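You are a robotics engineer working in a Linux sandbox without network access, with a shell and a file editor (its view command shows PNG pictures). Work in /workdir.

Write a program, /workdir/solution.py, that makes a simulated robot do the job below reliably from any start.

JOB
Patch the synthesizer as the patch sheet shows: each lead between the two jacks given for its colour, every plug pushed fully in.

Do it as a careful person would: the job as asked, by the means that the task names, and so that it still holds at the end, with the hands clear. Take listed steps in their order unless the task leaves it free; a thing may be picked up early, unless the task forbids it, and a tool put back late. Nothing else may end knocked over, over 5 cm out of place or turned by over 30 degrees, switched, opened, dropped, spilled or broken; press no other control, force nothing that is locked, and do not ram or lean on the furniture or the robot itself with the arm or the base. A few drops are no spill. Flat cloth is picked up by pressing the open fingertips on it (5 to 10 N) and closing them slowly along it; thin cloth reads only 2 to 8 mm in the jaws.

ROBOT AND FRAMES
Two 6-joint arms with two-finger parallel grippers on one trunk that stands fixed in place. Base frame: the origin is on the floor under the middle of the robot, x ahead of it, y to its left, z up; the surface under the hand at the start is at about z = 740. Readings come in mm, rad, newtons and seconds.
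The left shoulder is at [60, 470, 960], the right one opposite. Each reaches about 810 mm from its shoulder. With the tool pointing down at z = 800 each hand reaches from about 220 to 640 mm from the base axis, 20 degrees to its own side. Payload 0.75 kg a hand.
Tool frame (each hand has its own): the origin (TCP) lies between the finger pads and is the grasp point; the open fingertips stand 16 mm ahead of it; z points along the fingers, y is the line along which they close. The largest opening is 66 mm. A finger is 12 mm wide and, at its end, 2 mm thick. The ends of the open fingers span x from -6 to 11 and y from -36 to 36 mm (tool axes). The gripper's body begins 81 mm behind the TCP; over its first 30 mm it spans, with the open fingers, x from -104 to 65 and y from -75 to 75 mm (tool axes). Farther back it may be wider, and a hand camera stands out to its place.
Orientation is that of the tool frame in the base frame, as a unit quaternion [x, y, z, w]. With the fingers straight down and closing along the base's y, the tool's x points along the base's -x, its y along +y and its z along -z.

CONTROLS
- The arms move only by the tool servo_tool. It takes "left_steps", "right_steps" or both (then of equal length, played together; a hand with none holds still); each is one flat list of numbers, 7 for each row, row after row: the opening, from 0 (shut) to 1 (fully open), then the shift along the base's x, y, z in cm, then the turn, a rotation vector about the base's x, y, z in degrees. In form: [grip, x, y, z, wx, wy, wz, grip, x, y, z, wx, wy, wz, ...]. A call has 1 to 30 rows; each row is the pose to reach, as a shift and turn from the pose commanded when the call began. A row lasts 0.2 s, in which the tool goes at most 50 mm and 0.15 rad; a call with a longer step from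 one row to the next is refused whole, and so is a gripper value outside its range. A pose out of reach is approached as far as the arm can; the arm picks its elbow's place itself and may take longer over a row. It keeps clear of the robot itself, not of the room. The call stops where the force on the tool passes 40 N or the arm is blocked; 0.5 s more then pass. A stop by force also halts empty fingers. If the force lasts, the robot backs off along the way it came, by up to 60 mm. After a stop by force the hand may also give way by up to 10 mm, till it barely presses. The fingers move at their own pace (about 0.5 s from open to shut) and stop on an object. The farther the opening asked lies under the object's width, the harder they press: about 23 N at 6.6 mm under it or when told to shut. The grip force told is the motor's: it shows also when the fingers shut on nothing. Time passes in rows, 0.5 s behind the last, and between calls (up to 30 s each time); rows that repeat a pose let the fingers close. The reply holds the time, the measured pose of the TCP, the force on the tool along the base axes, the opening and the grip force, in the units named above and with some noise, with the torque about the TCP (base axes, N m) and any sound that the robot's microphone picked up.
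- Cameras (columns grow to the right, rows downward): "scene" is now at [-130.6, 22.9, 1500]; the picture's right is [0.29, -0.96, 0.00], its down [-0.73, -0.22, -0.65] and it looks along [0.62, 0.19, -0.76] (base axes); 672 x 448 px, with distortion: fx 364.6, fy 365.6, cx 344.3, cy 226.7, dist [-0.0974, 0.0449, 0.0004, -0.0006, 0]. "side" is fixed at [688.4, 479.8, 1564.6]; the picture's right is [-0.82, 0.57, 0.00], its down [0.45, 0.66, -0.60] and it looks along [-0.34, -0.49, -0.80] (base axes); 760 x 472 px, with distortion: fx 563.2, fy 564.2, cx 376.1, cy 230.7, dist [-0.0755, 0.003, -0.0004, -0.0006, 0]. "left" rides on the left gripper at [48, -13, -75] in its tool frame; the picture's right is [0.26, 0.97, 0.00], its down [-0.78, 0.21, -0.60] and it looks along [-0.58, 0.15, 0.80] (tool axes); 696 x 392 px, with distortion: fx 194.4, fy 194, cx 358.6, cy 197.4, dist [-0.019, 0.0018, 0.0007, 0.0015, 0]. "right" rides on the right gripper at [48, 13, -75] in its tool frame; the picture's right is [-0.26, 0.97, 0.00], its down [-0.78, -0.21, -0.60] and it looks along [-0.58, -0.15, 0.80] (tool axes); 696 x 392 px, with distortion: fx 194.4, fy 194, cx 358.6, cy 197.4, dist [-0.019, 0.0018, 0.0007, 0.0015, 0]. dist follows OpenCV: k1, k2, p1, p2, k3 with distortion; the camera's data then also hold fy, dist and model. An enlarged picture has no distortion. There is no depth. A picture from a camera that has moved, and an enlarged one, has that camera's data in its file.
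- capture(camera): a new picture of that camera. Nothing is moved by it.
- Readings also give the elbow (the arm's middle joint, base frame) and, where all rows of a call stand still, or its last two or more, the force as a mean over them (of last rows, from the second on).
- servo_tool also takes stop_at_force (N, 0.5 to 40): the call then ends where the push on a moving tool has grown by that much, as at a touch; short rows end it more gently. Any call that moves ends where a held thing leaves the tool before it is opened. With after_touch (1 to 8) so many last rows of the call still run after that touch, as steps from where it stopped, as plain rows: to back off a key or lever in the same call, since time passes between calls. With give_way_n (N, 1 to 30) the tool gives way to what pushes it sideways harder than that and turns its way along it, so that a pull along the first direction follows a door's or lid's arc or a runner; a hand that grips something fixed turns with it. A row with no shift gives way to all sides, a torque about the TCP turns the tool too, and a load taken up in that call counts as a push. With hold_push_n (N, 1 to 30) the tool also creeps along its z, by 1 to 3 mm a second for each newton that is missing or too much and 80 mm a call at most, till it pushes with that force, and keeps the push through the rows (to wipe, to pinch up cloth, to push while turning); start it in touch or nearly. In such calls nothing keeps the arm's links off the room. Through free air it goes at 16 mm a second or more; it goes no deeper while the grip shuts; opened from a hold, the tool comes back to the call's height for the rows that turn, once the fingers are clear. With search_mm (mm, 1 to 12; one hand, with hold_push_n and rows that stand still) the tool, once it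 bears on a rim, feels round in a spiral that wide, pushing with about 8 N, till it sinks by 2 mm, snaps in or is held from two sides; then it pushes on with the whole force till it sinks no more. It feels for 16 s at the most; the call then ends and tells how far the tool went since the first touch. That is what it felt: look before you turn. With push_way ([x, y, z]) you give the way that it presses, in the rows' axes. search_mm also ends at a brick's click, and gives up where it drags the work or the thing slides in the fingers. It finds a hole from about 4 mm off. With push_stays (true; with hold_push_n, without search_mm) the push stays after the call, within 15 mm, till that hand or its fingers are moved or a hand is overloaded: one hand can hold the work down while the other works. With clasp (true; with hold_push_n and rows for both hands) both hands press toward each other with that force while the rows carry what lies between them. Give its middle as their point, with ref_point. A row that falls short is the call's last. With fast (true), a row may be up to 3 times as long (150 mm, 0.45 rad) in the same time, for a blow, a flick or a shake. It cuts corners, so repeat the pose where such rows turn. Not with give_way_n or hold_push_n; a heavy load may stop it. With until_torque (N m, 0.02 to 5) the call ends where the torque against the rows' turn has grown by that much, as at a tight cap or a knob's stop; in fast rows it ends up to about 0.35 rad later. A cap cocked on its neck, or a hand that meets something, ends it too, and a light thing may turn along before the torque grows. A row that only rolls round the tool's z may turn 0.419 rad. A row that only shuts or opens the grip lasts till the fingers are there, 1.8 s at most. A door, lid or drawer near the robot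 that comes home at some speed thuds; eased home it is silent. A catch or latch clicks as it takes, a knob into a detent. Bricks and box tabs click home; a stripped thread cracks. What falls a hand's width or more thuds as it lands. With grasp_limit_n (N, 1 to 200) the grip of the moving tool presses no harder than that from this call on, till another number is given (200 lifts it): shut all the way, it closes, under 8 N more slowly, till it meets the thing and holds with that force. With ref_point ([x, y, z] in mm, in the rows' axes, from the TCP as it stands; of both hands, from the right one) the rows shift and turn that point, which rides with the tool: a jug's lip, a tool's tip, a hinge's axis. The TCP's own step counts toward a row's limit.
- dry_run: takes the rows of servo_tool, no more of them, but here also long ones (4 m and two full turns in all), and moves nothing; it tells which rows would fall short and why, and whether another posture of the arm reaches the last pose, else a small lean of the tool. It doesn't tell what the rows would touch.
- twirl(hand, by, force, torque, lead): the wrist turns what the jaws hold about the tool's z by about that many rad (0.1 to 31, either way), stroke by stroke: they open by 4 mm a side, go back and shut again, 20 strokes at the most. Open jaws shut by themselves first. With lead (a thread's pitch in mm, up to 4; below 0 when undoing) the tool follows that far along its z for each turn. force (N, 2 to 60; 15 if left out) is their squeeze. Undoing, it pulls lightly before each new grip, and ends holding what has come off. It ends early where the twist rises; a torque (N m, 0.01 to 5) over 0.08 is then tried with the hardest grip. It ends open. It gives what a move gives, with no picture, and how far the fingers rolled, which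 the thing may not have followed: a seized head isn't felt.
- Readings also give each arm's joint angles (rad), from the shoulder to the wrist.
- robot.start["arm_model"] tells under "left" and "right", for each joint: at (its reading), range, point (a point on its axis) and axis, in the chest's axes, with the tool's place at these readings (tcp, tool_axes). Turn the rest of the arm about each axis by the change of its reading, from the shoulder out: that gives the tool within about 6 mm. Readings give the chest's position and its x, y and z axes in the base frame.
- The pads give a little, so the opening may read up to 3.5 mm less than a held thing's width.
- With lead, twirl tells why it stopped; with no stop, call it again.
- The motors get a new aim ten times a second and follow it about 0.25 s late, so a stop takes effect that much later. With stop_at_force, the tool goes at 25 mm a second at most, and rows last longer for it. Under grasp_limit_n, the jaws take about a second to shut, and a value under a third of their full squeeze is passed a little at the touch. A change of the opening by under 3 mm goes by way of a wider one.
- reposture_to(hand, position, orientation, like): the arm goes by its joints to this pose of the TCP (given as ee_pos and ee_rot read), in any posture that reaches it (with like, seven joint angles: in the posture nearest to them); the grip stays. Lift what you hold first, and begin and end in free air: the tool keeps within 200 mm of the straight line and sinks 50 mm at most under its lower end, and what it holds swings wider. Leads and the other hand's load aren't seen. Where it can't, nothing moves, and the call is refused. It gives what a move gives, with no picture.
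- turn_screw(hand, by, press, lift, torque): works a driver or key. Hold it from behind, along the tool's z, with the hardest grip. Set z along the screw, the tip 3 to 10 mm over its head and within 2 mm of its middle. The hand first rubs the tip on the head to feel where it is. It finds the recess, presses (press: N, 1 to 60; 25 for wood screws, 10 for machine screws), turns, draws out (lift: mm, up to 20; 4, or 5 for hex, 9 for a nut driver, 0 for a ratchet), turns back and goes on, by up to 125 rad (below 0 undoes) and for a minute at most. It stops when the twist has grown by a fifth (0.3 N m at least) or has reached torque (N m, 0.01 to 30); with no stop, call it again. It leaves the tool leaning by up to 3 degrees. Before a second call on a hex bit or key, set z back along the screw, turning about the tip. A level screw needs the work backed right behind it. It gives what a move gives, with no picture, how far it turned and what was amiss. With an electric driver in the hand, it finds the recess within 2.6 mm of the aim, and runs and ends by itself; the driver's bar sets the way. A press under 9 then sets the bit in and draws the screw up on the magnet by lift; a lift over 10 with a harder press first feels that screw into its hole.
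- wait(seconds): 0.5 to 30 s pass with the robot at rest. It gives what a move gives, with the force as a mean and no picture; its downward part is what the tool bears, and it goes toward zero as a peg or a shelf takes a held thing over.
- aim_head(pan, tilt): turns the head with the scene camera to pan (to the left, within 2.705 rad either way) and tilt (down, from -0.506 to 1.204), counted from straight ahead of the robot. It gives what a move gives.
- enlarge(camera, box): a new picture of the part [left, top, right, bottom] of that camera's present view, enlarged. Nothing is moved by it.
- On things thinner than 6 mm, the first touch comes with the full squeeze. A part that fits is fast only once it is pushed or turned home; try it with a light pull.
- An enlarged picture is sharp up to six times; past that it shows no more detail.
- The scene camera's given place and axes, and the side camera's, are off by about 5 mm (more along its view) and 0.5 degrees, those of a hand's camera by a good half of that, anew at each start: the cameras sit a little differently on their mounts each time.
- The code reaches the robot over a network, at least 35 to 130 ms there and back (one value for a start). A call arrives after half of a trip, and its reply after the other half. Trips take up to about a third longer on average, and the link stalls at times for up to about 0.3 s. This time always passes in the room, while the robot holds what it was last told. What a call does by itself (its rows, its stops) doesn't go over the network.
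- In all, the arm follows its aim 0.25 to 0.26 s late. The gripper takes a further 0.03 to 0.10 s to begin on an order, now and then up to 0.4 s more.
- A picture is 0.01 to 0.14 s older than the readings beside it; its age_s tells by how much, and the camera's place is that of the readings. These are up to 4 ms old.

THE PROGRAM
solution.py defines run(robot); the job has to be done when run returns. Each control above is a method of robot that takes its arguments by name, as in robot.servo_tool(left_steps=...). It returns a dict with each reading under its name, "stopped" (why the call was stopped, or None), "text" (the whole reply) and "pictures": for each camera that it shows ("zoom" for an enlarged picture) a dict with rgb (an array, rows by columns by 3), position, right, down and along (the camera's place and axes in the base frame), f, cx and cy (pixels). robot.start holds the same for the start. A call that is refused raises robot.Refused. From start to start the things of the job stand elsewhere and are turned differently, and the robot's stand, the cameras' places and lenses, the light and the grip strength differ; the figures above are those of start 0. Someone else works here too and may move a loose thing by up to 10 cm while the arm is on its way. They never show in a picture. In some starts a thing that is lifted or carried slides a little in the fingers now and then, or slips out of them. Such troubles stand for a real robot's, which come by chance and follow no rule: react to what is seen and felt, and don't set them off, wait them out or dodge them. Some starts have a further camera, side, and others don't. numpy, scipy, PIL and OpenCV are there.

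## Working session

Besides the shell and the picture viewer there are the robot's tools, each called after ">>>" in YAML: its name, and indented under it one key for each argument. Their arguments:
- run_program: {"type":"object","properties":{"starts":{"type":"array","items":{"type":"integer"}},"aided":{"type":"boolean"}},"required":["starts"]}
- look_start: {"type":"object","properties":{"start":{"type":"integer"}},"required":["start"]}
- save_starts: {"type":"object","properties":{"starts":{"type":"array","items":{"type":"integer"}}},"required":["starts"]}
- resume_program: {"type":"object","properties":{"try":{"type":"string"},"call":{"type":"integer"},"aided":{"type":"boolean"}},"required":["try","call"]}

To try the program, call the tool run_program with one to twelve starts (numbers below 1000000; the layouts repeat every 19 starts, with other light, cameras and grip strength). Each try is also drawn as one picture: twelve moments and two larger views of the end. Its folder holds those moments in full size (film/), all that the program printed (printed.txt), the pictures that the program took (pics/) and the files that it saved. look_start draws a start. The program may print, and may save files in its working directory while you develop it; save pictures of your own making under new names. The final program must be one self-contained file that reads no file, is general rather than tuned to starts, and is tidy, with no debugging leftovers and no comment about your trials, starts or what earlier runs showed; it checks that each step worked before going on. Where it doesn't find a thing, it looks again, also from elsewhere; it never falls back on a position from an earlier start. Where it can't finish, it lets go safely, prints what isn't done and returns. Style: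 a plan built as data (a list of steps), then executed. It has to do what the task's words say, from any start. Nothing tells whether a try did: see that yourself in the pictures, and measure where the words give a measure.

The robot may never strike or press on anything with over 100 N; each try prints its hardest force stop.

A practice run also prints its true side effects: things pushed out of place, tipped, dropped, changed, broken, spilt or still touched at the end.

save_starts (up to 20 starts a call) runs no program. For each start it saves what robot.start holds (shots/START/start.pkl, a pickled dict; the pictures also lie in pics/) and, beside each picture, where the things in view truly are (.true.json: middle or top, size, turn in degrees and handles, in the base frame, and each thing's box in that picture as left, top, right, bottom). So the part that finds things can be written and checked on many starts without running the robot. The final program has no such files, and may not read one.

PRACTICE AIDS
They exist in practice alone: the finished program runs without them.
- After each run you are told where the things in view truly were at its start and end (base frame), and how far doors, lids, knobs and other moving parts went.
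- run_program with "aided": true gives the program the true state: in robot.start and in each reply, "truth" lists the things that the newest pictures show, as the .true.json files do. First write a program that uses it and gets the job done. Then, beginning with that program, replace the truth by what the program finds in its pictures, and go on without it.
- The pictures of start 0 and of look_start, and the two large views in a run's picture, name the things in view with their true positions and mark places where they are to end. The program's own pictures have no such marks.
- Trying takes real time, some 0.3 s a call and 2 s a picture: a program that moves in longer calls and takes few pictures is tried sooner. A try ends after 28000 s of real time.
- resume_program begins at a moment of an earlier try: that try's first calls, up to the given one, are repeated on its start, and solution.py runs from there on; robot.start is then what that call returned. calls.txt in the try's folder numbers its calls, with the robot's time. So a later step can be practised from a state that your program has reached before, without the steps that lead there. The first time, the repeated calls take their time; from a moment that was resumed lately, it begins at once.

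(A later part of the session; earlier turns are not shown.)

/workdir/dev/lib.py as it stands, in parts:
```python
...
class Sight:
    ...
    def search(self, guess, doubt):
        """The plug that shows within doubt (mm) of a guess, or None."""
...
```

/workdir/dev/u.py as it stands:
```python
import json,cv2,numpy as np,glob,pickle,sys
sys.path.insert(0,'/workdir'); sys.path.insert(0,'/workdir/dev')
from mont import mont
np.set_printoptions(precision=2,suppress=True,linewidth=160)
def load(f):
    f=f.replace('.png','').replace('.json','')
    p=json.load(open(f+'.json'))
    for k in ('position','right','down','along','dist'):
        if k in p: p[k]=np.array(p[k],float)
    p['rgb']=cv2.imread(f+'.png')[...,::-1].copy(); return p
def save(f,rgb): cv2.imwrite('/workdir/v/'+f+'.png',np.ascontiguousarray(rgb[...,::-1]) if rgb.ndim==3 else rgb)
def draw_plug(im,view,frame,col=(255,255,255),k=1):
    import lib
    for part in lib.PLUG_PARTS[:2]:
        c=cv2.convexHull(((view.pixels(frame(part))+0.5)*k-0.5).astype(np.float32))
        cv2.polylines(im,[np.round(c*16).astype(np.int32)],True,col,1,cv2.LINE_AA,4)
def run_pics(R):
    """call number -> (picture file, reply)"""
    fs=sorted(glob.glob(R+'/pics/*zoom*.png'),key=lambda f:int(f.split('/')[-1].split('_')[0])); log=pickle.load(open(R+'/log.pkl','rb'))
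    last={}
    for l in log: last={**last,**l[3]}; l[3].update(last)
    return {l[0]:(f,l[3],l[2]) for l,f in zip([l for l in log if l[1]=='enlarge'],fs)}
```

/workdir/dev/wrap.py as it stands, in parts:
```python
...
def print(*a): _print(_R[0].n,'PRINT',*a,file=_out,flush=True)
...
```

```bash
cd /workdir && cat src/30_plug.py src/10_geometry.py; cat dev/wrap.py; cat build.sh
```

```text
# ---------------------------------------------------------------- plugs

class Plug:
    """A plug's shoulder and the way its pin points."""

    def __init__(self, shoulder, way, misfit=0.0):
        self.shoulder, self.way, self.misfit = np.asarray(shoulder, float), unit(way), misfit

    def at(self, along):
        return self.shoulder + np.multiply.outer(along, self.way)

    @property
    def tip(self):
        return self.at(PIN)

    @property
    def middle(self):
        return self.at(-BODY / 2)

    def moved(self, pose):
        return Plug(pose(self.shoulder), pose.R @ self.way, self.misfit)


def rings(corners, *radii_and_heights):
    angles = (np.arange(corners) + 0.5) * 2 * np.pi / corners
    return np.array([[r * np.cos(a), r * np.sin(a), z] for r, z in radii_and_heights for a in angles])


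# Body, tail and the start of the cable, from the middle of the body.
PLUG_PARTS = [rings(8, (BODY_RADIUS, BODY / 2), (BODY_RADIUS, -BODY / 2)),
              rings(12, (TAIL_RADII[0], 2 - BODY / 2), (TAIL_RADII[0], -BODY / 2), (TAIL_RADII[1], -BODY / 2 - TAIL)),
              rings(12, (CABLE_RADIUS, -BODY / 2), (CABLE_RADIUS, -BODY / 2 - TAIL - 12))]
PLUG_PIN = rings(12, (PIN_RADIUS, BODY / 2), (PIN_RADIUS, BODY / 2 + PIN))


def outline_distance(view, frame, pixels):
    """How far pixels lie outside the coloured outline of a plug at frame (in the camera's axes)."""
    def outside(part):
        corners = view.pixels(frame(part))
        hull = corners[cv2.convexHull(corners.astype(np.float32), returnPoints=False)[:, 0]]
        way = unit(np.roll(hull, -1, 0) - hull)
        normals = np.column_stack([way[:, 1], -way[:, 0]])
        return (normals @ pixels.T - (hull * normals).sum(1)[:, None]).max(0)

    distance = np.min([outside(part) for part in PLUG_PARTS], axis=0)
    pin_in_front = frame.R[:, 2] @ frame([0, 0, BODY / 2]) < 0
    return np.maximum(distance, -outside(PLUG_PIN)) if pin_in_front else distance


def fit_plug(view, cover, guess, normal, spread, hidden=None):
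    """Fits the plug's outline to cover, all in the camera's axes.

    spread tells how sure the guess is: along normal, sideways and lengthwise (mm), then in its
    turn about normal and its tilt toward it (degrees). The misfit is the outline's mean error in mm.
    """
    start = Pose(axes(guess.way, normal), guess.middle)
    scale = view.focal[0] / max(start.t[2], 40.0)
    usable = np.ones(cover.shape, bool) if hidden is None else ~hidden

    def band(x, width):
        frame = start.nudged(x)
        ends = view.pixels(frame([[0, 0, BODY / 2], [0, 0, -BODY / 2 - TAIL - 2.5]]))
        low = np.clip(ends.min(0) - 8 * scale - width, 0, view.size - 1).astype(int)
        high = np.clip(ends.max(0) + 8 * scale + width, 0, view.size - 1).astype(int)
        stride = max(1, int(width / 3))
        pixels = np.mgrid[low[0]:high[0] + 1:stride, low[1]:high[1] + 1:stride].reshape(2, -1).T
        pixels = pixels[(pixels - ends[1]) @ (ends[0] - ends[1]) >= 0]
        pixels = pixels[np.abs(outline_distance(view, frame, pixels)) < width]
        return pixels[usable[pixels[:, 1], pixels[:, 0]]], stride

    def settle(x, blur, roll, rounds):
        pixels, stride = band(x, 3 * blur)
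        if len(pixels) * stride ** 2 < 25 * scale * 6 * blur:
            return x, np.inf
        seen = (cv2.GaussianBlur(cover, (0, 0), np.sqrt(blur ** 2 - 1)) if blur > 1.2 else cover)
        seen = seen[pixels[:, 1], pixels[:, 0]]

        def misses(y):
            return 0.5 - 0.5 * np.tanh(0.85 * (outline_distance(view, start.nudged(y), pixels) - y[6]) / blur) - seen

        x = robust_fit(misses, x, [*spread, roll, 0.1], 0.25, rounds)[0]
        return x, (np.sqrt(np.mean(misses(x) ** 2)) * 4.6 * blur + max(abs(x[6]) - 1.3, 0)) / scale

    x = np.zeros(7)
    for blur in (2.0, 1.0, 0.4):
        x, misfit = settle(x, max(1.1, blur * scale), 0.01, 3)
    if scale > 3 and misfit < 1.5:
        tries = [settle(x + [0, 0, 0, 0, 0, roll, 0], 1.1, 30, 3) for roll in (-15, 0, 15)]
        x, misfit = settle(min(tries, key=lambda found: found[1])[0], 1.1, 30, 3)
    frame = start.nudged(x)
    spine = view.pixels(frame(np.outer(np.linspace(-BODY / 2 - TAIL, BODY / 2, 19), UP)))
    if np.mean(sample(cover, spine) * view.inside(spine)) < 0.35:
        misfit = np.inf
    plug = Plug(frame([0, 0, BODY / 2]), frame.R[:, 2], misfit)
    plug.frame, plug.x = frame, x #DEV
    return plug


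def plug_shapes(cover, scale, most=4):
    """Where cover looks like a plug seen at scale (px per mm): (its middle, its way in the picture), best first."""
    grain = 0.6
    coarse = cv2.resize(cover, None, fx=grain / scale, fy=grain / scale, interpolation=cv2.INTER_AREA)
    rows, columns = np.mgrid[-18:19, -18:19] / grain
    angles = np.radians(np.arange(0, 360, 12))
    scores = []
    for angle in angles:
        along = (columns * np.cos(angle) + rows * np.sin(angle)) / 0.95
        aside = np.abs(rows * np.cos(angle) - columns * np.sin(angle))
        radius = np.interp(along, [-BODY / 2 - TAIL, -BODY / 2], [TAIL_RADII[1], PLUG_HALF])
        outside = np.maximum(aside - radius, along - BODY / 2)
        telling = np.where(along > BODY / 2, 2, np.clip(aside - 1.5, 0.2, 1) * (along > -BODY / 2 - TAIL))
        kernel = np.tanh(0.5 - outside) * (outside < 4) * telling
        kernel /= np.where(kernel > 0, kernel[kernel > 0].sum(), -kernel[kernel < 0].sum())
        scores.append(cv2.filter2D(coarse, -1, kernel, borderType=cv2.BORDER_CONSTANT))
    best, turn = np.max(scores, axis=0), np.argmax(scores, axis=0)
    shapes = []
    while len(shapes) < most and best.max() > 0.33:
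        column, row = cv2.minMaxLoc(best)[3]
        shapes.append(((np.array([column, row]) + 0.5) * scale / grain - 0.5, heading(angles[turn[row, column]])[:2]))
        plug_shapes.scores = getattr(plug_shapes, 'scores', [])[-9:] + [round(float(best.max()), 2)] #DEV
        cv2.line(best, *[tuple(int(n) for n in np.round([column, row] + end * grain * shapes[-1][1]))
                         for end in (12, -24)], 0, int(15 * grain))
    return shapes


def slanted_ways(view, pixel, way, slants):
    """The ray through a pixel, and the ways in space that show there along a way in the picture."""
    ray, ahead = unit(view.rays([pixel, pixel + way]))
    return ray, [np.cos(slant) * unit(ahead - ray) + np.sin(slant) * ray for slant in np.radians(slants)]


def resting_height(way):
    """How far above a level the middle of a plug is that lies on it, or leans on its pin."""
    return max(PLUG_HALF, 1.5 - (PIN + BODY / 2) * way[2])


def resting_plug(view, cover, hidden, pixel, way, level):
    """The plug, lying or leaning on a level, that shows at a pixel of a far camera; in the base frame."""
    up = view.pose.R.T @ UP
    fits = []
    for sense in (1, -1):
        ray, ways = slanted_ways(view, pixel, sense * way, (0, -15, 15, -30, 30, -45, 45))
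        flat = unit(ways[0] - ray * (ways[0] @ up) / (ray @ up))
        for guess in [flat] + [w for w in ways if w @ up < -0.2]:
            middle = ray * (level + resting_height(view.pose.R @ guess) - view.pose.t[2]) / (ray @ up)
            plug = fit_plug(view, cover, Plug(middle + guess * BODY / 2, guess), up if guess is flat else ray,
                            [0.3, 5, 5, 15, 1], hidden).moved(view.pose)
            rarity = 0.8 if guess is flat else 1 + min(((angle_between(plug.way, -UP) - USUAL_LEAN) / 30) ** 2, 0.5)
            fits.append((plug.misfit * rarity, plug))
    resting_plug.fits = fits #DEV
    return min(fits, key=lambda fit: fit[0])[1]
# ---------------------------------------------------------------- geometry

UP = np.array([0.0, 0.0, 1.0])


def unit(v):
    v = np.asarray(v, float)
    return v / np.maximum(np.linalg.norm(v, axis=-1, keepdims=True), 1e-12)


def heading(angle):
    return np.array([np.cos(angle), np.sin(angle), 0.0])


def rotation(rotvec):
    return cv2.Rodrigues(np.asarray(rotvec, float))[0]


def rotvec(matrix):
    return cv2.Rodrigues(matrix)[0].ravel()


def axes(z, x):
    """Right-handed axes with the given z and an x as near to the given one as can be."""
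    z = unit(z)
    x = unit(np.asarray(x, float) - z * np.dot(x, z))
    return np.column_stack([x, np.cross(z, x), z])


def angle_between(a, b):
    return np.degrees(np.arccos(np.clip(unit(a) @ unit(b), -1, 1)))


class Pose:
    """A rigid transform: pose @ pose chains them, pose(points) maps points."""

    def __init__(self, R=None, t=(0, 0, 0)):
        self.R = np.eye(3) if R is None else np.asarray(R, float)
        self.t = np.asarray(t, float)

    def __matmul__(self, other):
        return Pose(self.R @ other.R, self.R @ other.t + self.t)

    def __call__(self, points):
        return np.asarray(points, float) @ self.R.T + self.t

    def inv(self):
        return Pose(self.R.T, -self.R.T @ self.t)

    def shifted(self, by):
        return Pose(self.R, self.t + by)

    def nudged(self, step):
        """Shifted (mm) and turned (degrees) in its own axes."""
        return self @ Pose(rotation(np.radians(step[3:6])), step[:3])

    def turn_to(self, other):
        return np.degrees(np.linalg.norm(rotvec(other.R @ self.R.T)))

    def toward(self, other, share):
        turn = rotation(share * rotvec(other.R @ self.R.T))
        return Pose(turn @ self.R, self.t + share * (other.t - self.t))


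class View:
    """A picture with its lens and the camera's pose as the robot reads it."""

    def __init__(self, picture):
        self.rgb = np.ascontiguousarray(picture["rgb"][..., :3], np.uint8)
        self.size = np.array(self.rgb.shape[1::-1])
        self.focal = np.array([picture["f"], picture.get("fy", picture["f"])], float)
        self.centre = np.array([picture["cx"], picture["cy"]], float) - PIXEL_MIDDLE
        self.dist = np.array(picture.get("dist", np.zeros(5)), float)
        self.pose = Pose(axes(picture["along"], picture["right"]), picture["position"])
        self.grey = cv2.cvtColor(self.rgb, cv2.COLOR_RGB2GRAY).astype(np.float32)

    def pixels(self, points):
        """Pixels of points given in the camera's axes."""
        points = np.asarray(points, float)
        depth = np.maximum(points[..., 2], 1e-3)
        x, y = points[..., 0] / depth, points[..., 1] / depth
        if self.dist.any():
            k1, k2, p1, p2 = self.dist[:4]
            r2 = np.minimum(x * x + y * y, 9.0)
            gain = 1 + k1 * r2 + k2 * r2 * r2
            x, y = (x * gain + 2 * p1 * x * y + p2 * (r2 + 2 * x * x),
                    y * gain + p1 * (r2 + 2 * y * y) + 2 * p2 * x * y)
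        return np.stack([x, y], -1) * self.focal + self.centre

    def project(self, points):
        return self.pixels(self.pose.inv()(points))

    def scale_at(self, point):
        """Pixels for each mm."""
        return self.focal[0] / max(self.pose.inv()(point)[2], 50.0)

    def rays(self, pixels):
        """Directions of pixels in the camera's axes, with a depth of one."""
        xy = (np.reshape(pixels, (-1, 2)) - self.centre) / self.focal
        if self.dist.any():
            xy = cv2.undistortPoints(xy[:, None], np.eye(3), self.dist)[:, 0]
        return np.column_stack([xy, np.ones(len(xy))])

    def on_level(self, pixels, z):
        rays = self.rays(pixels) @ self.pose.R.T
        return self.pose.t + rays * ((z - self.pose.t[2]) / rays[:, 2])[:, None]

    def inside(self, pixels, margin=0):
        return ((pixels >= margin) & (pixels <= self.size - 1 - margin)).all(-1)


def sample(image, pixels):
    """Image values at fractional pixels (an array of n x 2 or rows x columns x 2)."""
    grid = np.clip(pixels, -1e4, 1e4).astype(np.float32)
    flat = grid.ndim == 2
    values = cv2.remap(image, grid[None] if flat else grid, None, cv2.INTER_LINEAR,
                       borderMode=cv2.BORDER_REPLICATE)
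    return values[0] if flat else values


def peak_offset(before, at, after):
    return 0.5 * (before - after) / np.minimum(before - 2 * at + after, -1e-9)


def find_edges(image, pixels, normals, reach):
    """Along each normal, where the image falls most steeply: (offsets, steepness)."""
    steps = np.arange(-reach - 1.5, reach + 1.6, 0.5)
    profile = sample(image, pixels[:, None] + normals[:, None] * steps[:, None])
    fall = -ndimage.gaussian_filter1d(profile, 1.6, axis=1, order=1, mode="nearest") * 2
    favour = np.exp(-0.5 * (steps / (1.2 * reach)) ** 2)
    best = np.clip((fall * favour).argmax(1), 1, len(steps) - 2)
    row = np.arange(len(pixels))
    fine = peak_offset(fall[row, best - 1], fall[row, best], fall[row, best + 1])
    return steps[best] + 0.5 * np.clip(fine, -1, 1), fall[row, best]


def robust_fit(misses, start, spread, noise, rounds=5):
    """Parameters that make misses(parameters) small, outliers aside; each is held near 0 by its spread."""
    x = np.array(start, float)
    prior = np.diag(1 / np.square(np.asarray(spread, float)))
    for _ in range(rounds):
        r = misses(x)
        J = np.column_stack([(misses(x + step) - r) / 0.01 for step in 0.01 * np.eye(len(x))])
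        weight = 1 / (1 + (r / (2 * noise)) ** 2) ** 1.5 / noise ** 2
        normal = J.T @ (J * weight[:, None]) + prior
        x = x - np.linalg.solve(normal, J.T @ (weight * r) + prior @ x)
    return x, np.linalg.inv(normal)
import pickle, time as _time, traceback
np.set_printoptions(precision=1,suppress=True,linewidth=200,legacy='1.25') if np.__version__>='2' else np.set_printoptions(precision=1,suppress=True,linewidth=200)
_out=open('out.txt','w'); _R=[]
CAP,SETBACKS=620,9
class Cap(BaseException): pass
_print=print
def print(*a): _print(_R[0].n,'PRINT',*a,file=_out,flush=True)
def log(*a):
    _print(_R[0].n,*a,file=_out,flush=True)
    _R[0].setbacks+=str(a[0]).startswith('SETBACK')
class Logged:
    def __init__(s,r): s.r=r; s.start=r.start; s.n=0; s.setbacks=0; s.log=[]; s.truth={}; s.aims=[]
    def __getattr__(s,name):
        f=getattr(s.r,name)
        if name=='Refused': return f
        def g(**k):
            if s.n>=CAP or s.setbacks>=SETBACKS: raise Cap()
            s.n+=1; r=f(**k)
            for c,p in r['pictures'].items():
                cv2.imwrite(f'c{s.n:03d}.jpg',p['rgb'][...,::-1],[cv2.IMWRITE_JPEG_QUALITY,90])
            for c in HUES:
                ts=[t for t in r.get('truth') or [] if t['name']==c+' plug']
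                if ts and r['pictures']: s.truth[c]=ts
            s.log.append((s.n,name,k,{a:b for a,b in r.items() if a!='pictures'}))
            extra=[l for l in r['text'].split('\n') if not l.startswith(('left_','right_','time','chest','head','left joints','right joints','taken','stops so far')) and 'times; it has' not in l]
            if extra: log('   ',name,extra)
            return r
        return g
    def save(s): pickle.dump(s.log,open('log.pkl','wb')); pickle.dump(s.aims,open('aims.pkl','wb'))
def truth(c): return ' '.join(f"T{np.array(t['centre']).astype(int)}h{(t['yaw']+270)%360-180:.0f}d{90-t['tilt']}" for t in _R[0].truth.get(c,[]))
_T0=_time.time()
def clock(): return f"real {_time.time()-_T0:.0f} robot {[l[3]['time'] for l in _R[0].log if 'time' in l[3]][-1]} at {_time.strftime('%H:%M:%S')}"
def describe(p): return f"h{np.degrees(np.arctan2(p.way[1],p.way[0])):.0f}d{-np.degrees(np.arcsin(p.way[2])):.0f}"
def snapshot(p):
    r=_R[0]
    if 'side' in r.start['pictures']:
        v=View(r.start['pictures']['side']); enlarged(r,'side',v.size,v.project(p.bench.panel([0,-80,0])),1.8)
    else: p.bench.head.look(p.bench.panel([0,-80,0]),700)
_run=run
def run(robot):
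    robot=Logged(robot); _R.append(robot); t=_time.time()
    pickle.dump(robot.start,open('start.pkl','wb'))
    try: _run(robot)
    except Cap: log('CAPPED')
    except Exception: log(traceback.format_exc()); raise
    finally: log('END real',round(_time.time()-t),'cpu',round(_time.process_time())); robot.save()
#!/bin/bash
cd /workdir
python3 - "$@" <<'Q'
import sys,glob
parts=[open(f).read().rstrip('\n') for f in sorted(glob.glob('src/*.py'))]
open('dev/lib.py','w').write('\n\n\n'.join(parts)+'\n')
if sys.argv[1:]==['final']:
    open('solution.py','w').write('\n'.join(l for l in '\n\n\n'.join(parts).split('\n') if '#DEV' not in l)+'\n')
elif sys.argv[1:]!=['lib']:
    parts+=[open(f).read().rstrip('\n') for f in sys.argv[1:]]
    open('solution.py','w').write('\n\n\n'.join(parts)+'\n')
Q
```

```bash
cd /workdir && cat dev/replay.py dev/ed.py dev/sum.sh dev/show.sh; ls runs/021_start17 | head -5; ls runs/021_start17/pics | head; ls runs/021_start17/pics | wc -l; du -sh runs; df -h . | tail -1; grep -n "STEP\|drift" runs/021_start17/out.txt | cut -c1-150
```

```text
from u import *
import lib,time,re,os
from lib import *
lib.log=lambda *a:None
lib.describe=lambda p:f"h{np.degrees(np.arctan2(p.way[1],p.way[0])):.0f}d{-np.degrees(np.arcsin(p.way[2])):.0f}"
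lib.truth=lambda c:''
class Rb: Refused=KeyError
class Replay:
    def __init__(s,R):
        s.R=R; s.P=run_pics(R); S=int(R.split('start')[1])
        rb=Rb(); rb.start=pickle.load(open(R+'/start.pkl' if os.path.exists(R+'/start.pkl') else f'shots/{S}/start.pkl','rb')); s.patcher=Patcher(rb); s.bench=b=s.patcher.bench
        s.hands={h.name:h for h in s.patcher.hands}
        ks=iter(sorted(s.P))
        class E:
            def look(e,*a): return s.view(next(ks))
        b.head=E(); b.turn_head=lambda p:None
        b.find_panel(); b.read_patch()
        s.out=open(R+'/out.txt').read().split('\n')
    def view(s,k): return View(load(s.P[k][0]))
    def hand(s,k):
        f,r,a=s.P[k]; h=s.hands[a['camera']]; h.take(r); v=s.view(k); h.look=lambda *a:v; return h
    def colour(s,k):
        return [re.search(r"colour='(\w+)'",l).group(1) for l in s.out if ' STEP ' in l and int(l.split()[0])<k][-1]
    def calls(s,pat): return [int(l.split()[0]) for l in s.out if re.search(pat,l)]
def sub(f,a,b,n=1):
    s=open(f).read(); assert s.count(a)==n,(f,a,s.count(a)); open(f,'w').write(s.replace(a,b))
def cut(f,a,b,new):
    s=open(f).read(); i=s.index(a); j=s.index(b,i) if b else len(s); open(f,'w').write(s[:i]+new+s[j:])
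#!/bin/bash
for d in $(ls -d /workdir/runs/$1_start* | sort -V); do echo "== ${d##*/} $(grep -h ' END ' $d/out.txt) $(grep ' drift' $d/out.txt | sed 's/.*drift//; s/  */ /g' | tr -d '\n')"
awk '/ STEP /{match($0,/colour=.[a-z]+/); c=substr($0,RSTART+8,1); match($0,/ends=./); c=c substr($0,RSTART+5,1)} /SETBACK|GONE|UNPLUG|CAPPED|Traceback|heard: pop|Not patched/{printf "%s:%s; ", c, $0}' $d/out.txt | sed 's/ T\[[^;]*;/;/g; s/SETBACK //g; s/the [a-z]* plug //g; s/(the readings[^;]*;[^;]*;/;/g; s/np.float64//g; s/; the commanded pose is now the measured one//g; s/    servo_tool //g; s/\(\.[0-9]\)[0-9]*/\1/g'; echo; done
#!/bin/bash
awk -v a=$2 -v b=$3 '$1>=a && $1<=b' /workdir/runs/$1/out.txt | grep -v "seat \|stances\|panel agree\|heard: " | sed 's/  */ /g; s/\[ /[/g; s/ \]/]/g; s/(the readings.*//' | cut -c1-${4:-150}
aims.pkl
c006.jpg
c007.jpg
c008.jpg
c009.jpg
000_left.json
000_left.png
000_right.json
000_right.png
000_scene.json
000_scene.png
000_side.json
000_side.png
007_scene.json
007_scene.png
338
2.5G	runs
/dev/vda        252G  4.1G   78G   5% /
3:11 drift left [-1.7 -4.4  2.1] [ 2.1  1.7 -3.8]
5:15 drift right [-22.6  -6.4  -1.4] [-0.2 -2.  -0.5]
6:17 STEP Step(colour='purple', jacks=('ENV GATE', 'CLOCK OUT'), ends=1) real 41 robot 34.9 at 17:44:19
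34:46 STEP Step(colour='purple', jacks=('ENV GATE', 'CLOCK OUT'), ends=2) real 127 robot 81.7 at 17:45:44
65:75 STEP Step(colour='blue', jacks=('LFO OUT', 'FILTER CUTOFF'), ends=1) real 185 robot 120.9 at 17:46:43
96:103 STEP Step(colour='blue', jacks=('LFO OUT', 'FILTER CUTOFF'), ends=2) real 251 robot 168.8 at 17:47:49
129:133 STEP Step(colour='red', jacks=('OSC OUT', 'FILTER IN'), ends=1) real 319 robot 211.6 at 17:48:56
216:213 STEP Step(colour='red', jacks=('OSC OUT', 'FILTER IN'), ends=2) real 468 robot 316.7 at 17:51:25
251:242 STEP Step(colour='green', jacks=('ENV OUT', 'AMP LEVEL'), ends=1) real 534 robot 356.6 at 17:52:31
274:260 STEP Step(colour='green', jacks=('ENV OUT', 'AMP LEVEL'), ends=1) real 584 robot 390.5 at 17:53:21
309:289 STEP Step(colour='green', jacks=('ENV OUT', 'AMP LEVEL'), ends=2) real 661 robot 439.0 at 17:54:38
389:358 STEP Step(colour='green', jacks=('ENV OUT', 'AMP LEVEL'), ends=2) real 830 robot 532.7 at 17:57:28
466:423 STEP Step(colour='green', jacks=('ENV OUT', 'AMP LEVEL'), ends=2) real 967 robot 621.2 at 17:59:45
543:490 STEP Step(colour='green', jacks=('ENV OUT', 'AMP LEVEL'), ends=2) real 1103 robot 711.8 at 18:02:00
611:546 STEP Step(colour='yellow', jacks=('FILTER OUT', 'AMP IN'), ends=1) real 1241 robot 785.7 at 18:04:18
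649:574 STEP Step(colour='yellow', jacks=('FILTER OUT', 'AMP IN'), ends=2) real 1301 robot 835.9 at 18:05:19
688:601 STEP Step(colour='green', jacks=('ENV OUT', 'AMP LEVEL'), ends=2) real 1363 robot 874.8 at 18:06:21
```

```bash
cd /workdir && python3 - <<'E'
import re,glob
# anchored lay-downs in runs 018-020 and what followed
for f in sorted(glob.glob('runs/01[789]_*/out.txt')+glob.glob('runs/020_*/out.txt')):
    L=open(f).read().split('\n'); step=None; rows=[]
    for l in L:
        if ' STEP ' in l:
            m=re.search(r"colour='(\w+)'.*ends=(\d)",l)
            step=(m.group(1),m.group(2)) if m else None; rows.append([step,[]])
        elif step and (' choice ' in l or 'lay down' in l or 'SETBACK' in l or 'UNPLUG' in l): rows[-1][1].append(re.sub(r'\s+',' ',l)[:90])
    for i,(s,r) in enumerate(rows):
        if s and s[1]=='2' and any('lay down' in x for x in r):
            print(f[5:17],s,r, '=> NEXT', rows[i+1][1][:2] if i+1<len(rows) else None)
E
```

```text
018_start0/o ('purple', '2') ['45 choice left [384.3 100.7 756.1] h-174d35 tilt 35 [-0.1 1. 0. ] 0.3 CLOCK OUT [0.0]', '54 lay down [390.2 50. 762.2] h180d39'] => NEXT ['63 choice left [382.1 44.4 767.8] h-134d62 tilt 35 [-0.5 0.8 -0.1] 0.5 CLOCK OUT [0.0]']
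019_start1/o ('purple', '2') ['144 choice right [ 353.4 -274.4 744.9] h-74d3 tilt 35 [-1. -0.3 0. ] 0.2 ENV GATE', "160 SETBACK insertion the hand's camera does not find the panel T[382 63 747]h52d9 T[518 -", '161 lay down [269.2 -59.2 748.1] h135d0'] => NEXT ['171 choice right [257.2 -51.1 744.8] h110d2 tilt 35 [0.9 0.3 0. ] 0.2 ENV GATE', "190 SETBACK insertion the hand's camera does not find the panel T[381 56 746]h61d3 T[518 -"]
019_start1/o ('purple', '2') ['171 choice right [257.2 -51.1 744.8] h110d2 tilt 35 [0.9 0.3 0. ] 0.2 ENV GATE', "190 SETBACK insertion the hand's camera does not find the panel T[381 56 746]h61d3 T[518 -", '191 lay down [ 370.8 -290.8 748.1] h-45d-0'] => NEXT ['200 choice right [ 351.6 -272.9 744.9] h-64d3 tilt 35 [-0.9 -0.4 0. ] 0.2 ENV GATE', "217 SETBACK insertion the hand's camera does not find the panel T[378 53 746]h55d0 T[519 -"]
019_start1/o ('purple', '2') ['200 choice right [ 351.6 -272.9 744.9] h-64d3 tilt 35 [-0.9 -0.4 0. ] 0.2 ENV GATE', "217 SETBACK insertion the hand's camera does not find the panel T[378 53 746]h55d0 T[519 -", '218 lay down [ 269.2 -109.2 748.1] h135d-0'] => NEXT ['228 choice right [ 256.4 -101.7 744.9] h114d1 tilt 35 [0.9 0.4 0. ] 0.2 ENV GATE', "244 SETBACK insertion the hand's camera does not find the panel T[378 52 746]h54d0 T[518 -"]
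019_start1/o ('purple', '2') ['228 choice right [ 256.4 -101.7 744.9] h114d1 tilt 35 [0.9 0.4 0. ] 0.2 ENV GATE', "244 SETBACK insertion the hand's camera does not find the panel T[378 52 746]h54d0 T[518 -", '245 lay down [ 370.8 -290.8 748.1] h-45d0'] => NEXT ['254 choice right [ 353.9 -273.2 744.8] h-61d3 tilt 35 [-0.9 -0.5 0. ] 0.2 ENV GATE', "270 SETBACK insertion the hand's camera does not find the panel T[379 54 746]h61d0 T[520 -"]
019_start1/o ('purple', '2') ['254 choice right [ 353.9 -273.2 744.8] h-61d3 tilt 35 [-0.9 -0.5 0. ] 0.2 ENV GATE', "270 SETBACK insertion the hand's camera does not find the panel T[379 54 746]h61d0 T[520 -", '271 lay down [ 269.2 -109.2 748.1] h135d-0'] => NEXT ['280 choice right [262.1 114.6 745. ] h103d2 tilt 35 [1. 0.2 0. ] 0.7 FILTER CUTOFF', "296 SETBACK insertion the hand's camera does not find the panel T[ 521 -137 845]h-176d87 T"]
019_start1/o ('blue', '2') ['366 choice right [383.8 60.9 761.7] h-136d63 tilt 35 [-0.7 0.7 0. ] 0.6 FILTER CUTOFF', '378 lay down [390.2 -0. 762.2] h180d39'] => NEXT ['387 choice right [351. 11.2 764.7] h-117d57 tilt 35 [-0.9 0.5 0. ] 0.3 FILTER CUTOFF', '397 lay down [427.2 -42.8 762.2] h-135d39']
019_start1/o ('blue', '2') ['387 choice right [351. 11.2 764.7] h-117d57 tilt 35 [-0.9 0.5 0. ] 0.3 FILTER CUTOFF', '397 lay down [427.2 -42.8 762.2] h-135d39'] => NEXT ['405 choice right [413.6 -16.6 745. ] h-113d3 tilt -15 [-0.9 0.4 0. ] 5.6 None', '415 lay down [390.2 50. 762.2] h180d39']
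019_start1/o ('blue', '2') ['405 choice right [413.6 -16.6 745. ] h-113d3 tilt -15 [-0.9 0.4 0. ] 5.6 None', '415 lay down [390.2 50. 762.2] h180d39'] => NEXT ['424 choice left [361.5 60.6 756.6] h-180d14 tilt 15 [-0. 1. 0.] 3.2 None', '433 lay down [390.2 -0. 762.2] h180d39']
019_start1/o ('blue', '2') ['424 choice left [361.5 60.6 756.6] h-180d14 tilt 15 [-0. 1. 0.] 3.2 None', '433 lay down [390.2 -0. 762.2] h180d39'] => NEXT ['442 choice right [366.5 5. 765.9] h-119d60 tilt 35 [-0.7 0.7 -0.1] 0.3 FILTER CUTOFF', '454 lay down [427.2 -42.8 762.2] h-135d39']
019_start1/o ('blue', '2') ['442 choice right [366.5 5. 765.9] h-119d60 tilt 35 [-0.7 0.7 -0.1] 0.3 FILTER CUTOFF', '454 lay down [427.2 -42.8 762.2] h-135d39'] => NEXT ['462 choice left [390.6 155.3 745. ] h55d-0 tilt 35 [ 0.8 -0.6 0. ] 0.5 OSC OUT']
019_start1/o ('red', '2') ['491 choice right [418.3 -71.6 768. ] h-170d68 tilt 35 [-0.2 1. 0. ] 0.2 FILTER IN', "513 SETBACK insertion the hand's camera does not find the panel T[515 -15 803]h165d90 T[ 5", '514 lay down [350.2 -0. 762.2] h180d39'] => NEXT ['522 choice right [395.9 12.4 761. ] h91d41 tilt 35 [0.9 0.3 0.4] 1.4 FILTER IN', "540 SETBACK insertion the hand's camera does not find the panel T[515 -14 803]h165d90 T[ 5"]
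019_start1/o ('red', '2') ['522 choice right [395.9 12.4 761. ] h91d41 tilt 35 [0.9 0.3 0.4] 1.4 FILTER IN', "540 SETBACK insertion the hand's camera does not find the panel T[515 -14 803]h165d90 T[ 5", '541 lay down [427.2 -92.8 762.2] h-135d39'] => NEXT ['549 choice right [415.1 -78.7 756.8] h-168d35 tilt 35 [-0.2 1. 0. ] 0.5 FILTER IN', "564 SETBACK insertion the hand's camera does not find the panel T[515 -14 803]h165d90 T[ 5"]
019_start1/o ('red', '2') ['549 choice right [415.1 -78.7 756.8] h-168d35 tilt 35 [-0.2 1. 0. ] 0.5 FILTER IN', "564 SETBACK insertion the hand's camera does not find the panel T[515 -14 803]h165d90 T[ 5", '565 lay down [350.2 -0. 762.2] h180d39'] => NEXT ['573 choice right [400.9 -13.8 764.9] h95d42 tilt 35 [0.8 0.4 0.4] 1.0 FILTER IN', "591 SETBACK insertion the hand's camera does not find the panel T[515 -14 803]h165d90 T[ 5"]
019_start1/o ('red', '2') ['573 choice right [400.9 -13.8 764.9] h95d42 tilt 35 [0.8 0.4 0.4] 1.0 FILTER IN', "591 SETBACK insertion the hand's camera does not find the panel T[515 -14 803]h165d90 T[ 5", '592 lay down [350.2 -0. 762.2] h180d39'] => NEXT ['601 choice right [396.2 -33.6 764.3] h99d50 tilt 35 [0.8 0.5 0.3] 0.9 FILTER IN', "621 SETBACK insertion the hand's camera does not find the panel T[515 -14 803]h165d90 T[ 5"]
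019_start1/o ('red', '2') ['601 choice right [396.2 -33.6 764.3] h99d50 tilt 35 [0.8 0.5 0.3] 0.9 FILTER IN', "621 SETBACK insertion the hand's camera does not find the panel T[515 -14 803]h165d90 T[ 5", '622 lay down [350.2 -0. 762.2] h180d39'] => NEXT ['630 choice right [ 482.1 -296.9 745. ] h-171d1 tilt 5 [-0.1 1. 0. ] 4.9 None', '641 SETBACK the right hand stopped: stopped in row 7 (right hand): the force on the tool p']
019_start1/o ('yellow', '2') ['959 choice right [ 434.4 -106.1 744.9] h-116d2 tilt -15 [-0.9 0.4 0. ] 7.6 None', '968 lay down [ 390.2 -200. 762.2] h180d39'] => NEXT ['976 choice right [ 375.1 -187.8 745. ] h-141d1 tilt 5 [-0.6 0.8 0. ] 4.5 None', '985 lay down [ 420. -239.8 762.2] h-90d39']
019_start1/o ('yellow', '2') ['976 choice right [ 375.1 -187.8 745. ] h-141d1 tilt 5 [-0.6 0.8 0. ] 4.5 None', '985 lay down [ 420. -239.8 762.2] h-90d39'] => NEXT ['995 choice right [ 404.3 -172. 745. ] h-147d2 tilt -5 [-0.5 0.8 0. ] 5.1 None', '1004 lay down [ 427.2 -242.8 762.2] h-135d39']
019_start1/o ('yellow', '2') ['995 choice right [ 404.3 -172. 745. ] h-147d2 tilt -5 [-0.5 0.8 0. ] 5.1 None', '1004 lay down [ 427.2 -242.8 762.2] h-135d39'] => NEXT ['1014 choice right [ 402.5 -234.3 744.9] h-118d1 tilt 5 [-0.9 0.5 0. ] 4.5 None', '1023 lay down [ 350.2 -150. 762.2] h180d39']
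019_start1/o ('yellow', '2') ['1014 choice right [ 402.5 -234.3 744.9] h-118d1 tilt 5 [-0.9 0.5 0. ] 4.5 None', '1023 lay down [ 350.2 -150. 762.2] h180d39'] => NEXT ['1032 choice right [ 260. -101.8 745. ] h117d-0 tilt 35 [0.9 0.5 0. ] 0.2 ENV GATE']
019_start1/o ('blue', '2') ['1336 choice left [424.6 -20.5 747.2] h-112d13 tilt 25 [-0.9 0.4 -0.2] 5.3 None', '1351 lay down [390.2 50. 762.2] h180d39'] => NEXT ['1360 choice right [365.9 57. 767.1] h-144d69 tilt 35 [-0.6 0.8 0. ] 0.4 FILTER CUTOFF', '1372 lay down [390.2 -0. 762.2] h180d39']
019_start1/o ('blue', '2') ['1360 choice right [365.9 57. 767.1] h-144d69 tilt 35 [-0.6 0.8 0. ] 0.4 FILTER CUTOFF', '1372 lay down [390.2 -0. 762.2] h180d39'] => NEXT ['1381 choice left [367. 14.8 745. ] h-162d5 tilt 5 [-0.3 1. 0. ] 5.3 None', '1391 lay down [350.2 50. 762.2] h180d39']
019_start1/o ('blue', '2') ['1381 choice left [367. 14.8 745. ] h-162d5 tilt 5 [-0.3 1. 0. ] 5.3 None', '1391 lay down [350.2 50. 762.2] h180d39'] => NEXT ['1400 choice right [354.7 54.1 755.6] h-164d29 tilt 30 [-0.5 0.8 0.4] 2.9 FILTER CUTOFF', '1412 lay down [387.2 -42.8 762.2] h-135d39']
019_start1/o ('blue', '2') ['1400 choice right [354.7 54.1 755.6] h-164d29 tilt 30 [-0.5 0.8 0.4] 2.9 FILTER CUTOFF', '1412 lay down [387.2 -42.8 762.2] h-135d39'] => NEXT ['1421 choice right [367. -19.7 764.5] h-96d48 tilt 35 [-1. 0.1 0. ] 0.3 FILTER CUTOFF', "1432 SETBACK the right hand can't reach T[514 42 803]h-75d90 T[404 -8 747]h-131d7"]
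019_start1/o ('red', '2') ['1438 choice right [429.7 -59.5 768.5] h171d70 tilt 35 [-0.1 1. 0.1] 0.3 FILTER IN', "1458 SETBACK insertion the hand's camera does not find the panel T[515 -14 803]h168d90 T[ ", '1459 lay down [427.2 -92.8 762.2] h-135d39'] => NEXT ['1467 choice right [402. -74.1 769. ] h-122d59 tilt 35 [-0.9 0.3 0.1] 0.3 FILTER IN', "1489 SETBACK insertion the hand's camera does not find the panel T[515 -14 803]h168d90 T[ "]
019_start1/o ('red', '2') ['1467 choice right [402. -74.1 769. ] h-122d59 tilt 35 [-0.9 0.3 0.1] 0.3 FILTER IN', "1489 SETBACK insertion the hand's camera does not find the panel T[515 -14 803]h168d90 T[ ", '1490 lay down [ 427.2 -142.8 762.2] h-135d39'] => NEXT ['1498 choice right [ 426.2 -120.2 751.3] h-137d23 tilt 30 [-0.7 0.7 0. ] 4.1 FILTER IN', "1513 SETBACK insertion the hand's camera does not find the panel T[516 -14 803]h168d90 T[ "]
019_start1/o ('red', '2') ['1498 choice right [ 426.2 -120.2 751.3] h-137d23 tilt 30 [-0.7 0.7 0. ] 4.1 FILTER IN', "1513 SETBACK insertion the hand's camera does not find the panel T[516 -14 803]h168d90 T[ ", '1514 lay down [350.2 -0. 762.2] h180d39'] => NEXT ['1522 choice right [365.7 -2.9 756.7] h96d32 tilt 35 [0.9 0.2 0.2] 0.6 FILTER IN', "1540 SETBACK insertion the hand's camera does not find the panel T[515 -14 803]h168d90 T[ "]
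019_start1/o ('red', '2') ['1522 choice right [365.7 -2.9 756.7] h96d32 tilt 35 [0.9 0.2 0.2] 0.6 FILTER IN', "1540 SETBACK insertion the hand's camera does not find the panel T[515 -14 803]h168d90 T[ ", '1541 lay down [427.2 -92.8 762.2] h-135d39'] => NEXT ['1549 choice right [412. -72.9 764.4] h-167d62 tilt 35 [-0.2 1. 0. ] 0.2 FILTER IN', "1564 SETBACK insertion the hand's camera does not find the panel T[515 -14 803]h168d90 T[ "]
019_start1/o ('red', '2') ['1549 choice right [412. -72.9 764.4] h-167d62 tilt 35 [-0.2 1. 0. ] 0.2 FILTER IN', "1564 SETBACK insertion the hand's camera does not find the panel T[515 -14 803]h168d90 T[ ", '1565 lay down [350.2 -0. 762.2] h180d39'] => NEXT ['1573 choice right [ 482.2 -296.9 745. ] h-172d1 tilt 5 [-0.1 1. 0. ] 4.9 None', '1583 SETBACK the right hand stopped: stopped in row 4 (right hand): the force on the tool ']
019_start1/o ('green', '2') ['1708 choice right [ 482.2 -296.9 745. ] h-172d1 tilt 5 [-0.1 1. 0. ] 4.9 None', '1726 lay down [ 370.8 -290.8 748.1] h-45d-0'] => NEXT ['1735 choice right [ 365.6 -280.7 744.8] h-49d5 tilt 35 [-0.8 -0.7 0. ] 0.1 ENV OUT']
019_start1/o ('yellow', '2') ['1767 choice right [372.2 -75.8 745. ] h-168d0 tilt -5 [-0.2 1. 0. ] 5.2 None', '1778 lay down [ 390.2 -150. 762.2] h180d39'] => NEXT ['1788 choice right [ 363.6 -130. 744.9] h-157d1 tilt 5 [-0.4 0.9 0. ] 4.5 None', '1797 lay down [ 390.2 -200. 762.2] h180d39']
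019_start1/o ('yellow', '2') ['1788 choice right [ 363.6 -130. 744.9] h-157d1 tilt 5 [-0.4 0.9 0. ] 4.5 None', '1797 lay down [ 390.2 -200. 762.2] h180d39'] => NEXT ['1807 choice right [ 369.1 -184.3 744.9] h-151d2 tilt 5 [-0.5 0.9 0. ] 4.5 None', '1816 lay down [ 420. -239.8 762.2] h-90d39']
019_start1/o ('yellow', '2') ['1807 choice right [ 369.1 -184.3 744.9] h-151d2 tilt 5 [-0.5 0.9 0. ] 4.5 None', '1816 lay down [ 420. -239.8 762.2] h-90d39'] => NEXT ['1824 choice right [ 398.1 -238.4 745. ] h-115d-1 tilt 5 [-0.9 0.4 0. ] 4.5 None', '1833 lay down [ 390.2 -150. 762.2] h180d39']
019_start1/o ('yellow', '2') ['1824 choice right [ 398.1 -238.4 745. ] h-115d-1 tilt 5 [-0.9 0.4 0. ] 4.5 None', '1833 lay down [ 390.2 -150. 762.2] h180d39'] => NEXT ['1843 choice right [ 367. -121.6 744.9] h-164d2 tilt 5 [-0.3 1. 0. ] 4.8 None', '1856 lay down [ 390.2 -200. 762.2] h180d39']
019_start1/o ('yellow', '2') ['1843 choice right [ 367. -121.6 744.9] h-164d2 tilt 5 [-0.3 1. 0. ] 4.8 None', '1856 lay down [ 390.2 -200. 762.2] h180d39'] => NEXT None
019_start2/o ('blue', '2') ['1255 choice right [344.8 -87.5 745. ] h-109d2 tilt 15 [-0.9 0.3 0. ] 3.5 None', '1264 lay down [ 370.8 -290.8 748.1] h-45d0'] => NEXT None
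020_start11/ ('purple', '2') ['69 choice right [472.5 12.6 796.9] h-139d-0 tilt -15 [-0.7 0.8 0.1] 9.3 None', '84 lay down [363.5 48.6 762.2] h-135d39'] => NEXT ['92 choice left [383.1 61.9 764.2] h178d62 tilt 35 [0. 1. 0.] 0.2 CLOCK OUT']
020_start7/o ('red', '2') ['224 choice left [357.3 85.8 745.1] h-172d-1 tilt -5 [-0.1 1. 0. ] 5.1 None', '239 lay down [352.2 204.1 762.2] h90d39'] => NEXT ['247 choice left [362.8 134.3 765.5] h137d51 tilt 35 [0.5 0.8 0.2] 0.3 FILTER IN']
020_start8/o ('yellow', '2') ['344 choice left [419. 48.9 744.9] h-160d6 tilt 5 [-0.3 0.9 0. ] 5.3 None', '354 lay down [382.3 21.3 762.2] h-174d39'] => NEXT ['362 choice right [411.1 32.1 767. ] h-116d66 tilt 35 [-1. 0.2 0.1] 0.6 AMP IN', "367 SETBACK the right hand can't reach T[516 50 803]h178d89 T[424 31 748]h-156d17"]
020_start8/o ('yellow', '2') ['389 choice left [421.4 39. 752.6] h-137d21 tilt 25 [-0.6 0.8 -0.2] 2.1 None', '403 lay down [382.3 21.3 762.2] h-174d39'] => NEXT ['411 choice right [382.9 14. 767.7] h-130d64 tilt 35 [-0.6 0.8 -0.1] 0.4 AMP IN', "416 SETBACK the right hand can't reach T[516 50 803]h178d89 T[396 13 748]h-161d17"]
020_start8/o ('yellow', '2') ['459 choice left [394.5 17.9 751.3] h-140d21 tilt 25 [-0.5 0.8 -0.2] 2.1 None', '469 lay down [404.5 66.9 762.2] h141d39'] => NEXT ['479 choice left [416.9 58.3 745. ] h-161d1 tilt -5 [-0.3 0.9 0. ] 5.6 None', '493 lay down [382.4 21.3 762.2] h-174d39']
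020_start8/o ('yellow', '2') ['479 choice left [416.9 58.3 745. ] h-161d1 tilt -5 [-0.3 0.9 0. ] 5.6 None', '493 lay down [382.4 21.3 762.2] h-174d39'] => NEXT ['516 choice left [465.8 24.5 745. ] h-161d9 tilt -15 [-0.3 0.9 -0.1] 7.6 None', '518 SETBACK the yellow plug is not where it was T[516 50 803]h178d90 T[421 28 747]h-158d9']
020_start8/o ('yellow', '2') ['572 choice left [415. 28.2 744.6] h-158d6 tilt 5 [-0.4 0.9 0. ] 6.1 None', '584 lay down [382.4 21.4 762.2] h-174d39'] => NEXT None
```

```bash
cd /workdir && cat > dev/t40.py <<'E'
import re,glob,sys
import numpy as np
np.set_printoptions(precision=1,suppress=True,linewidth=200)
def vec(s): return np.array([float(x) for x in s.split()])
S=[];P=[]
for run in sys.argv[1:]:
  for f in sorted(glob.glob(f'runs/{run}_*/out.txt')):
    rows=[]
    for l in open(f):
        m=re.match(r'(\d+)\s+press \[(.*?)\] ([\d.]+) -> \[(.*?)\] \[(.*?)\](.*)',l)
        if m: rows.append((int(m[1]),vec(m[2]),float(m[3]),vec(m[4]),vec(m[5]),m[6]))
    for i,r in enumerate(rows):
        if r[2]==2 and i+1<len(rows) and rows[i+1][2]==7:
            j=i+1
            while j+1<len(rows) and rows[j+1][2]>rows[j][2] and rows[j+1][2]!=10: j+=1
            ok='snap' in rows[j][5]
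            went=r[3]-rows[i-1][3]
            wander=max(np.linalg.norm(q[3][:2]-r[3][:2]) for q in rows[i+1:j+1])
            w2=max([np.linalg.norm(q[3][:2]-r[3][:2]) for q in rows[i+1:j]] or [0])
            S.append((ok,np.linalg.norm(went[:2]),-went[2],r[3][2],wander,w2,rows[j][2],rows[j][3][2]))
            if not ok or wander>2.5 or np.linalg.norm(went[:2])>max(-went[2],1.5): print(f[5:16],r[0],np.array(S[-1]))
S=np.array(S); ok=S[S[:,0]==1]; print(len(S),len(ok)); print(np.percentile(ok,[0,5,50,95,100],axis=0))
E
python3 dev/t40.py 020 021
```

```text
020_start1/ 129 [ 0.   1.3  2.7 -4.1  0.5  0.4 28.  -8.2]
020_start4/ 480 [  0.    0.5   5.6  -7.6   1.    0.6  28.  -12.6]
020_start4/ 496 [  0.    0.5   5.   -7.3   0.8   0.7  28.  -12.4]
020_start4/ 512 [  0.    1.3   5.2  -6.4   0.7   0.5  28.  -12. ]
020_start5/ 100 [  1.    1.8   1.4  -4.9   0.7   0.7  24.  -14.4]
020_start8/ 42 [  0.    0.2   4.5  -7.8   0.8   0.5  28.  -12.9]
021_start11 169 [ 0.   1.7  2.8 -4.6  2.7  2.7 28.  -7.3]
021_start11 245 [  0.    1.5   5.9  -7.2   1.3   1.3  28.  -10.5]
021_start11 281 [  0.    1.1   4.   -5.2   0.4   0.4  28.  -10.8]
021_start14 91 [  0.    0.4   3.3  -8.    1.3   1.1  28.  -12. ]
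021_start16 161 [  0.    0.2   5.9  -7.6   1.1   1.1  28.  -15.9]
021_start17 312 [  0.    0.4   4.9  -7.5   0.6   0.6  28.  -11.8]
021_start17 327 [  0.    1.3   6.1  -7.3   0.7   0.4  28.  -11.8]
021_start17 343 [  0.    0.3   4.3  -6.7   0.4   0.4  28.  -11.5]
021_start17 378 [  0.    0.6   3.6  -5.1   0.2   0.1  28.  -11.5]
021_start17 393 [  0.    0.3   5.6  -7.6   0.7   0.7  28.  -11.5]
021_start17 408 [  0.    1.3   3.5  -4.7   0.4   0.3  28.  -11.3]
021_start17 445 [  0.    0.7   6.   -7.6   0.5   0.4  28.  -11.5]
021_start17 460 [  0.    0.2   4.1  -6.    0.4   0.4  28.  -11.1]
021_start17 475 [  0.    0.9   4.9  -6.3   0.4   0.4  28.  -11.3]
021_start17 522 [  0.    0.6   4.4  -7.7   0.2   0.2  28.  -11.9]
021_start17 619 [ 0.   1.1  5.6 -7.2  0.2  0.   7.  -9.2]
021_start4/ 48 [ 0.   4.2  1.8 -3.   4.7  4.7 28.  -6.4]
021_start4/ 233 [  0.    1.7   3.4  -6.7   1.4   1.4  28.  -10.5]
021_start4/ 255 [  1.    1.8   1.4  -3.6   1.2   1.2  12.  -16.4]
021_start6/ 163 [  1.    1.1   2.3  -6.    2.8   1.7  28.  -18.1]
248 225
[[  1.    0.    1.2  -8.5   0.1   0.   12.  -18.1]
 [  1.    0.1   2.8  -8.1   0.2   0.1  12.  -15.3]
 [  1.    0.6   5.2  -7.2   0.5   0.2  12.  -14.2]
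 [  1.    1.5   6.3  -4.7   1.2   0.7  20.  -13.3]
 [  1.    3.2   7.1  -3.6   2.8   1.7  28.  -12.4]]
```

```bash
cd /workdir && for a in "020_start4 484 487" "020_start8 46 49" "021_start11 249 252" "021_start11 285 288" "021_start14 95 98" "021_start16 164 169" "021_start17 316 319"; do echo "-- $a"; dev/show.sh $a 120 | grep -v "held\|agree"; done; grep -n "seat " runs/021_start16/out.txt | awk '$1>=169' | sed -n 1,1p; awk '$1>=170 && $1<=173' runs/021_start16/out.txt | grep "seat "
```

```text
-- 020_start4 484 487
484 press [3. -0.1 -13.3] 20 -> [3.6 -0.3 -11.5] [-5.4 -6. 24.3] 
485 press [3. -0.1 -13.5] 24 -> [3.6 -0.2 -12.] [-4.4 -4.4 25.8] 
486 press [3. -0.1 -14.] 28 -> [4. -0.1 -12.6] [-5.6 -3.9 28.1] 
-- 020_start8 46 49
46 press [0.5 -1. -14.8] 20 -> [1. -1.1 -12.8] [-4. 1.2 23.5] 
47 press [0.5 -1. -14.8] 24 -> [1. -1.1 -12.9] [-2.7 1.9 26.1] 
48 press [0.5 -1. -14.9] 28 -> [1.2 -1.3 -12.9] [-0.5 1. 25.8] 
-- 021_start11 249 252
249 press [5.4 -0.4 -11.1] 20 -> [6.6 -0.7 -9.6] [-4.7 6.2 27.5] 
250 press [5.4 -0.4 -11.6] 24 -> [6.7 -0.5 -9.7] [-3.7 3.8 27.] 
251 press [5.4 -0.4 -11.7] 28 -> [6.5 -0.7 -10.5] [-2. 4. 27.4] 
-- 021_start11 285 288
285 press [5. 1.6 -11.] 20 -> [5. 1.4 -9.6] [-5.8 2.1 21.1] 
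286 press [5. 1.6 -11.6] 24 -> [4.9 1.4 -9.9] [-3.3 1.8 23.] 
287 press [5. 1.6 -11.9] 28 -> [4.8 1.4 -10.8] [-5. 3. 26.7] 
-- 021_start14 95 98
95 press [4.5 -0.1 -12.8] 20 -> [5.4 -0.6 -11.2] [-5.9 5.2 21.9] 
96 press [4.5 -0.1 -13.2] 24 -> [5.5 -0.5 -11.5] [-6.9 5.8 24.4] 
97 press [4.5 -0.1 -13.5] 28 -> [5.5 -0.9 -12.] [-3.7 2.3 26.] 
-- 021_start16 164 169
164 press [0.4 0.4 -13.] 16 -> [1.3 1.1 -11.2] [-2.2 -1.7 17.7] 
165 press [0.4 0.4 -13.2] 20 -> [0.8 0.8 -12.] [-2. -1.2 19.2] 
166 press [0.4 0.4 -14.] 24 -> [0.1 0.5 -15.5] [0.4 2.8 19.7] 
167 press [0.4 0.4 -15.] 28 -> [0. 0.7 -15.9] [2.7 2.8 24.8] 
168 press [0.4 0.4 -16.9] 10 -> [0.5 0.7 -15.7] [-4. -2. 13.1] 
-- 021_start17 316 319
316 press [2.5 -0.4 -13.9] 20 -> [2.6 -0.3 -11.8] [-5.9 -4.2 23.7] 
317 press [2.5 -0.4 -13.8] 24 -> [2.7 -0.2 -11.8] [-7.7 -4.5 27.9] 
318 press [2.5 -0.4 -13.8] 28 -> [2.7 -0.3 -11.8] [-6. -5. 29.1] 
42:53   seat ENV GATE [-0.1  0.  -0.8] 0.43
173   seat ENV GATE [-0.   0.  -0.7] 0.41
173   seat CLOCK OUT [ 0.  -0.   0.3] 0.4
173   seat LFO OUT [ 0.1 -0.   0.4] 0.35
173   seat FILTER CUTOFF [-0.  -0.  -0.4] 0.29
173   seat FILTER IN [-0.1  0.   2.2] 0.77
```

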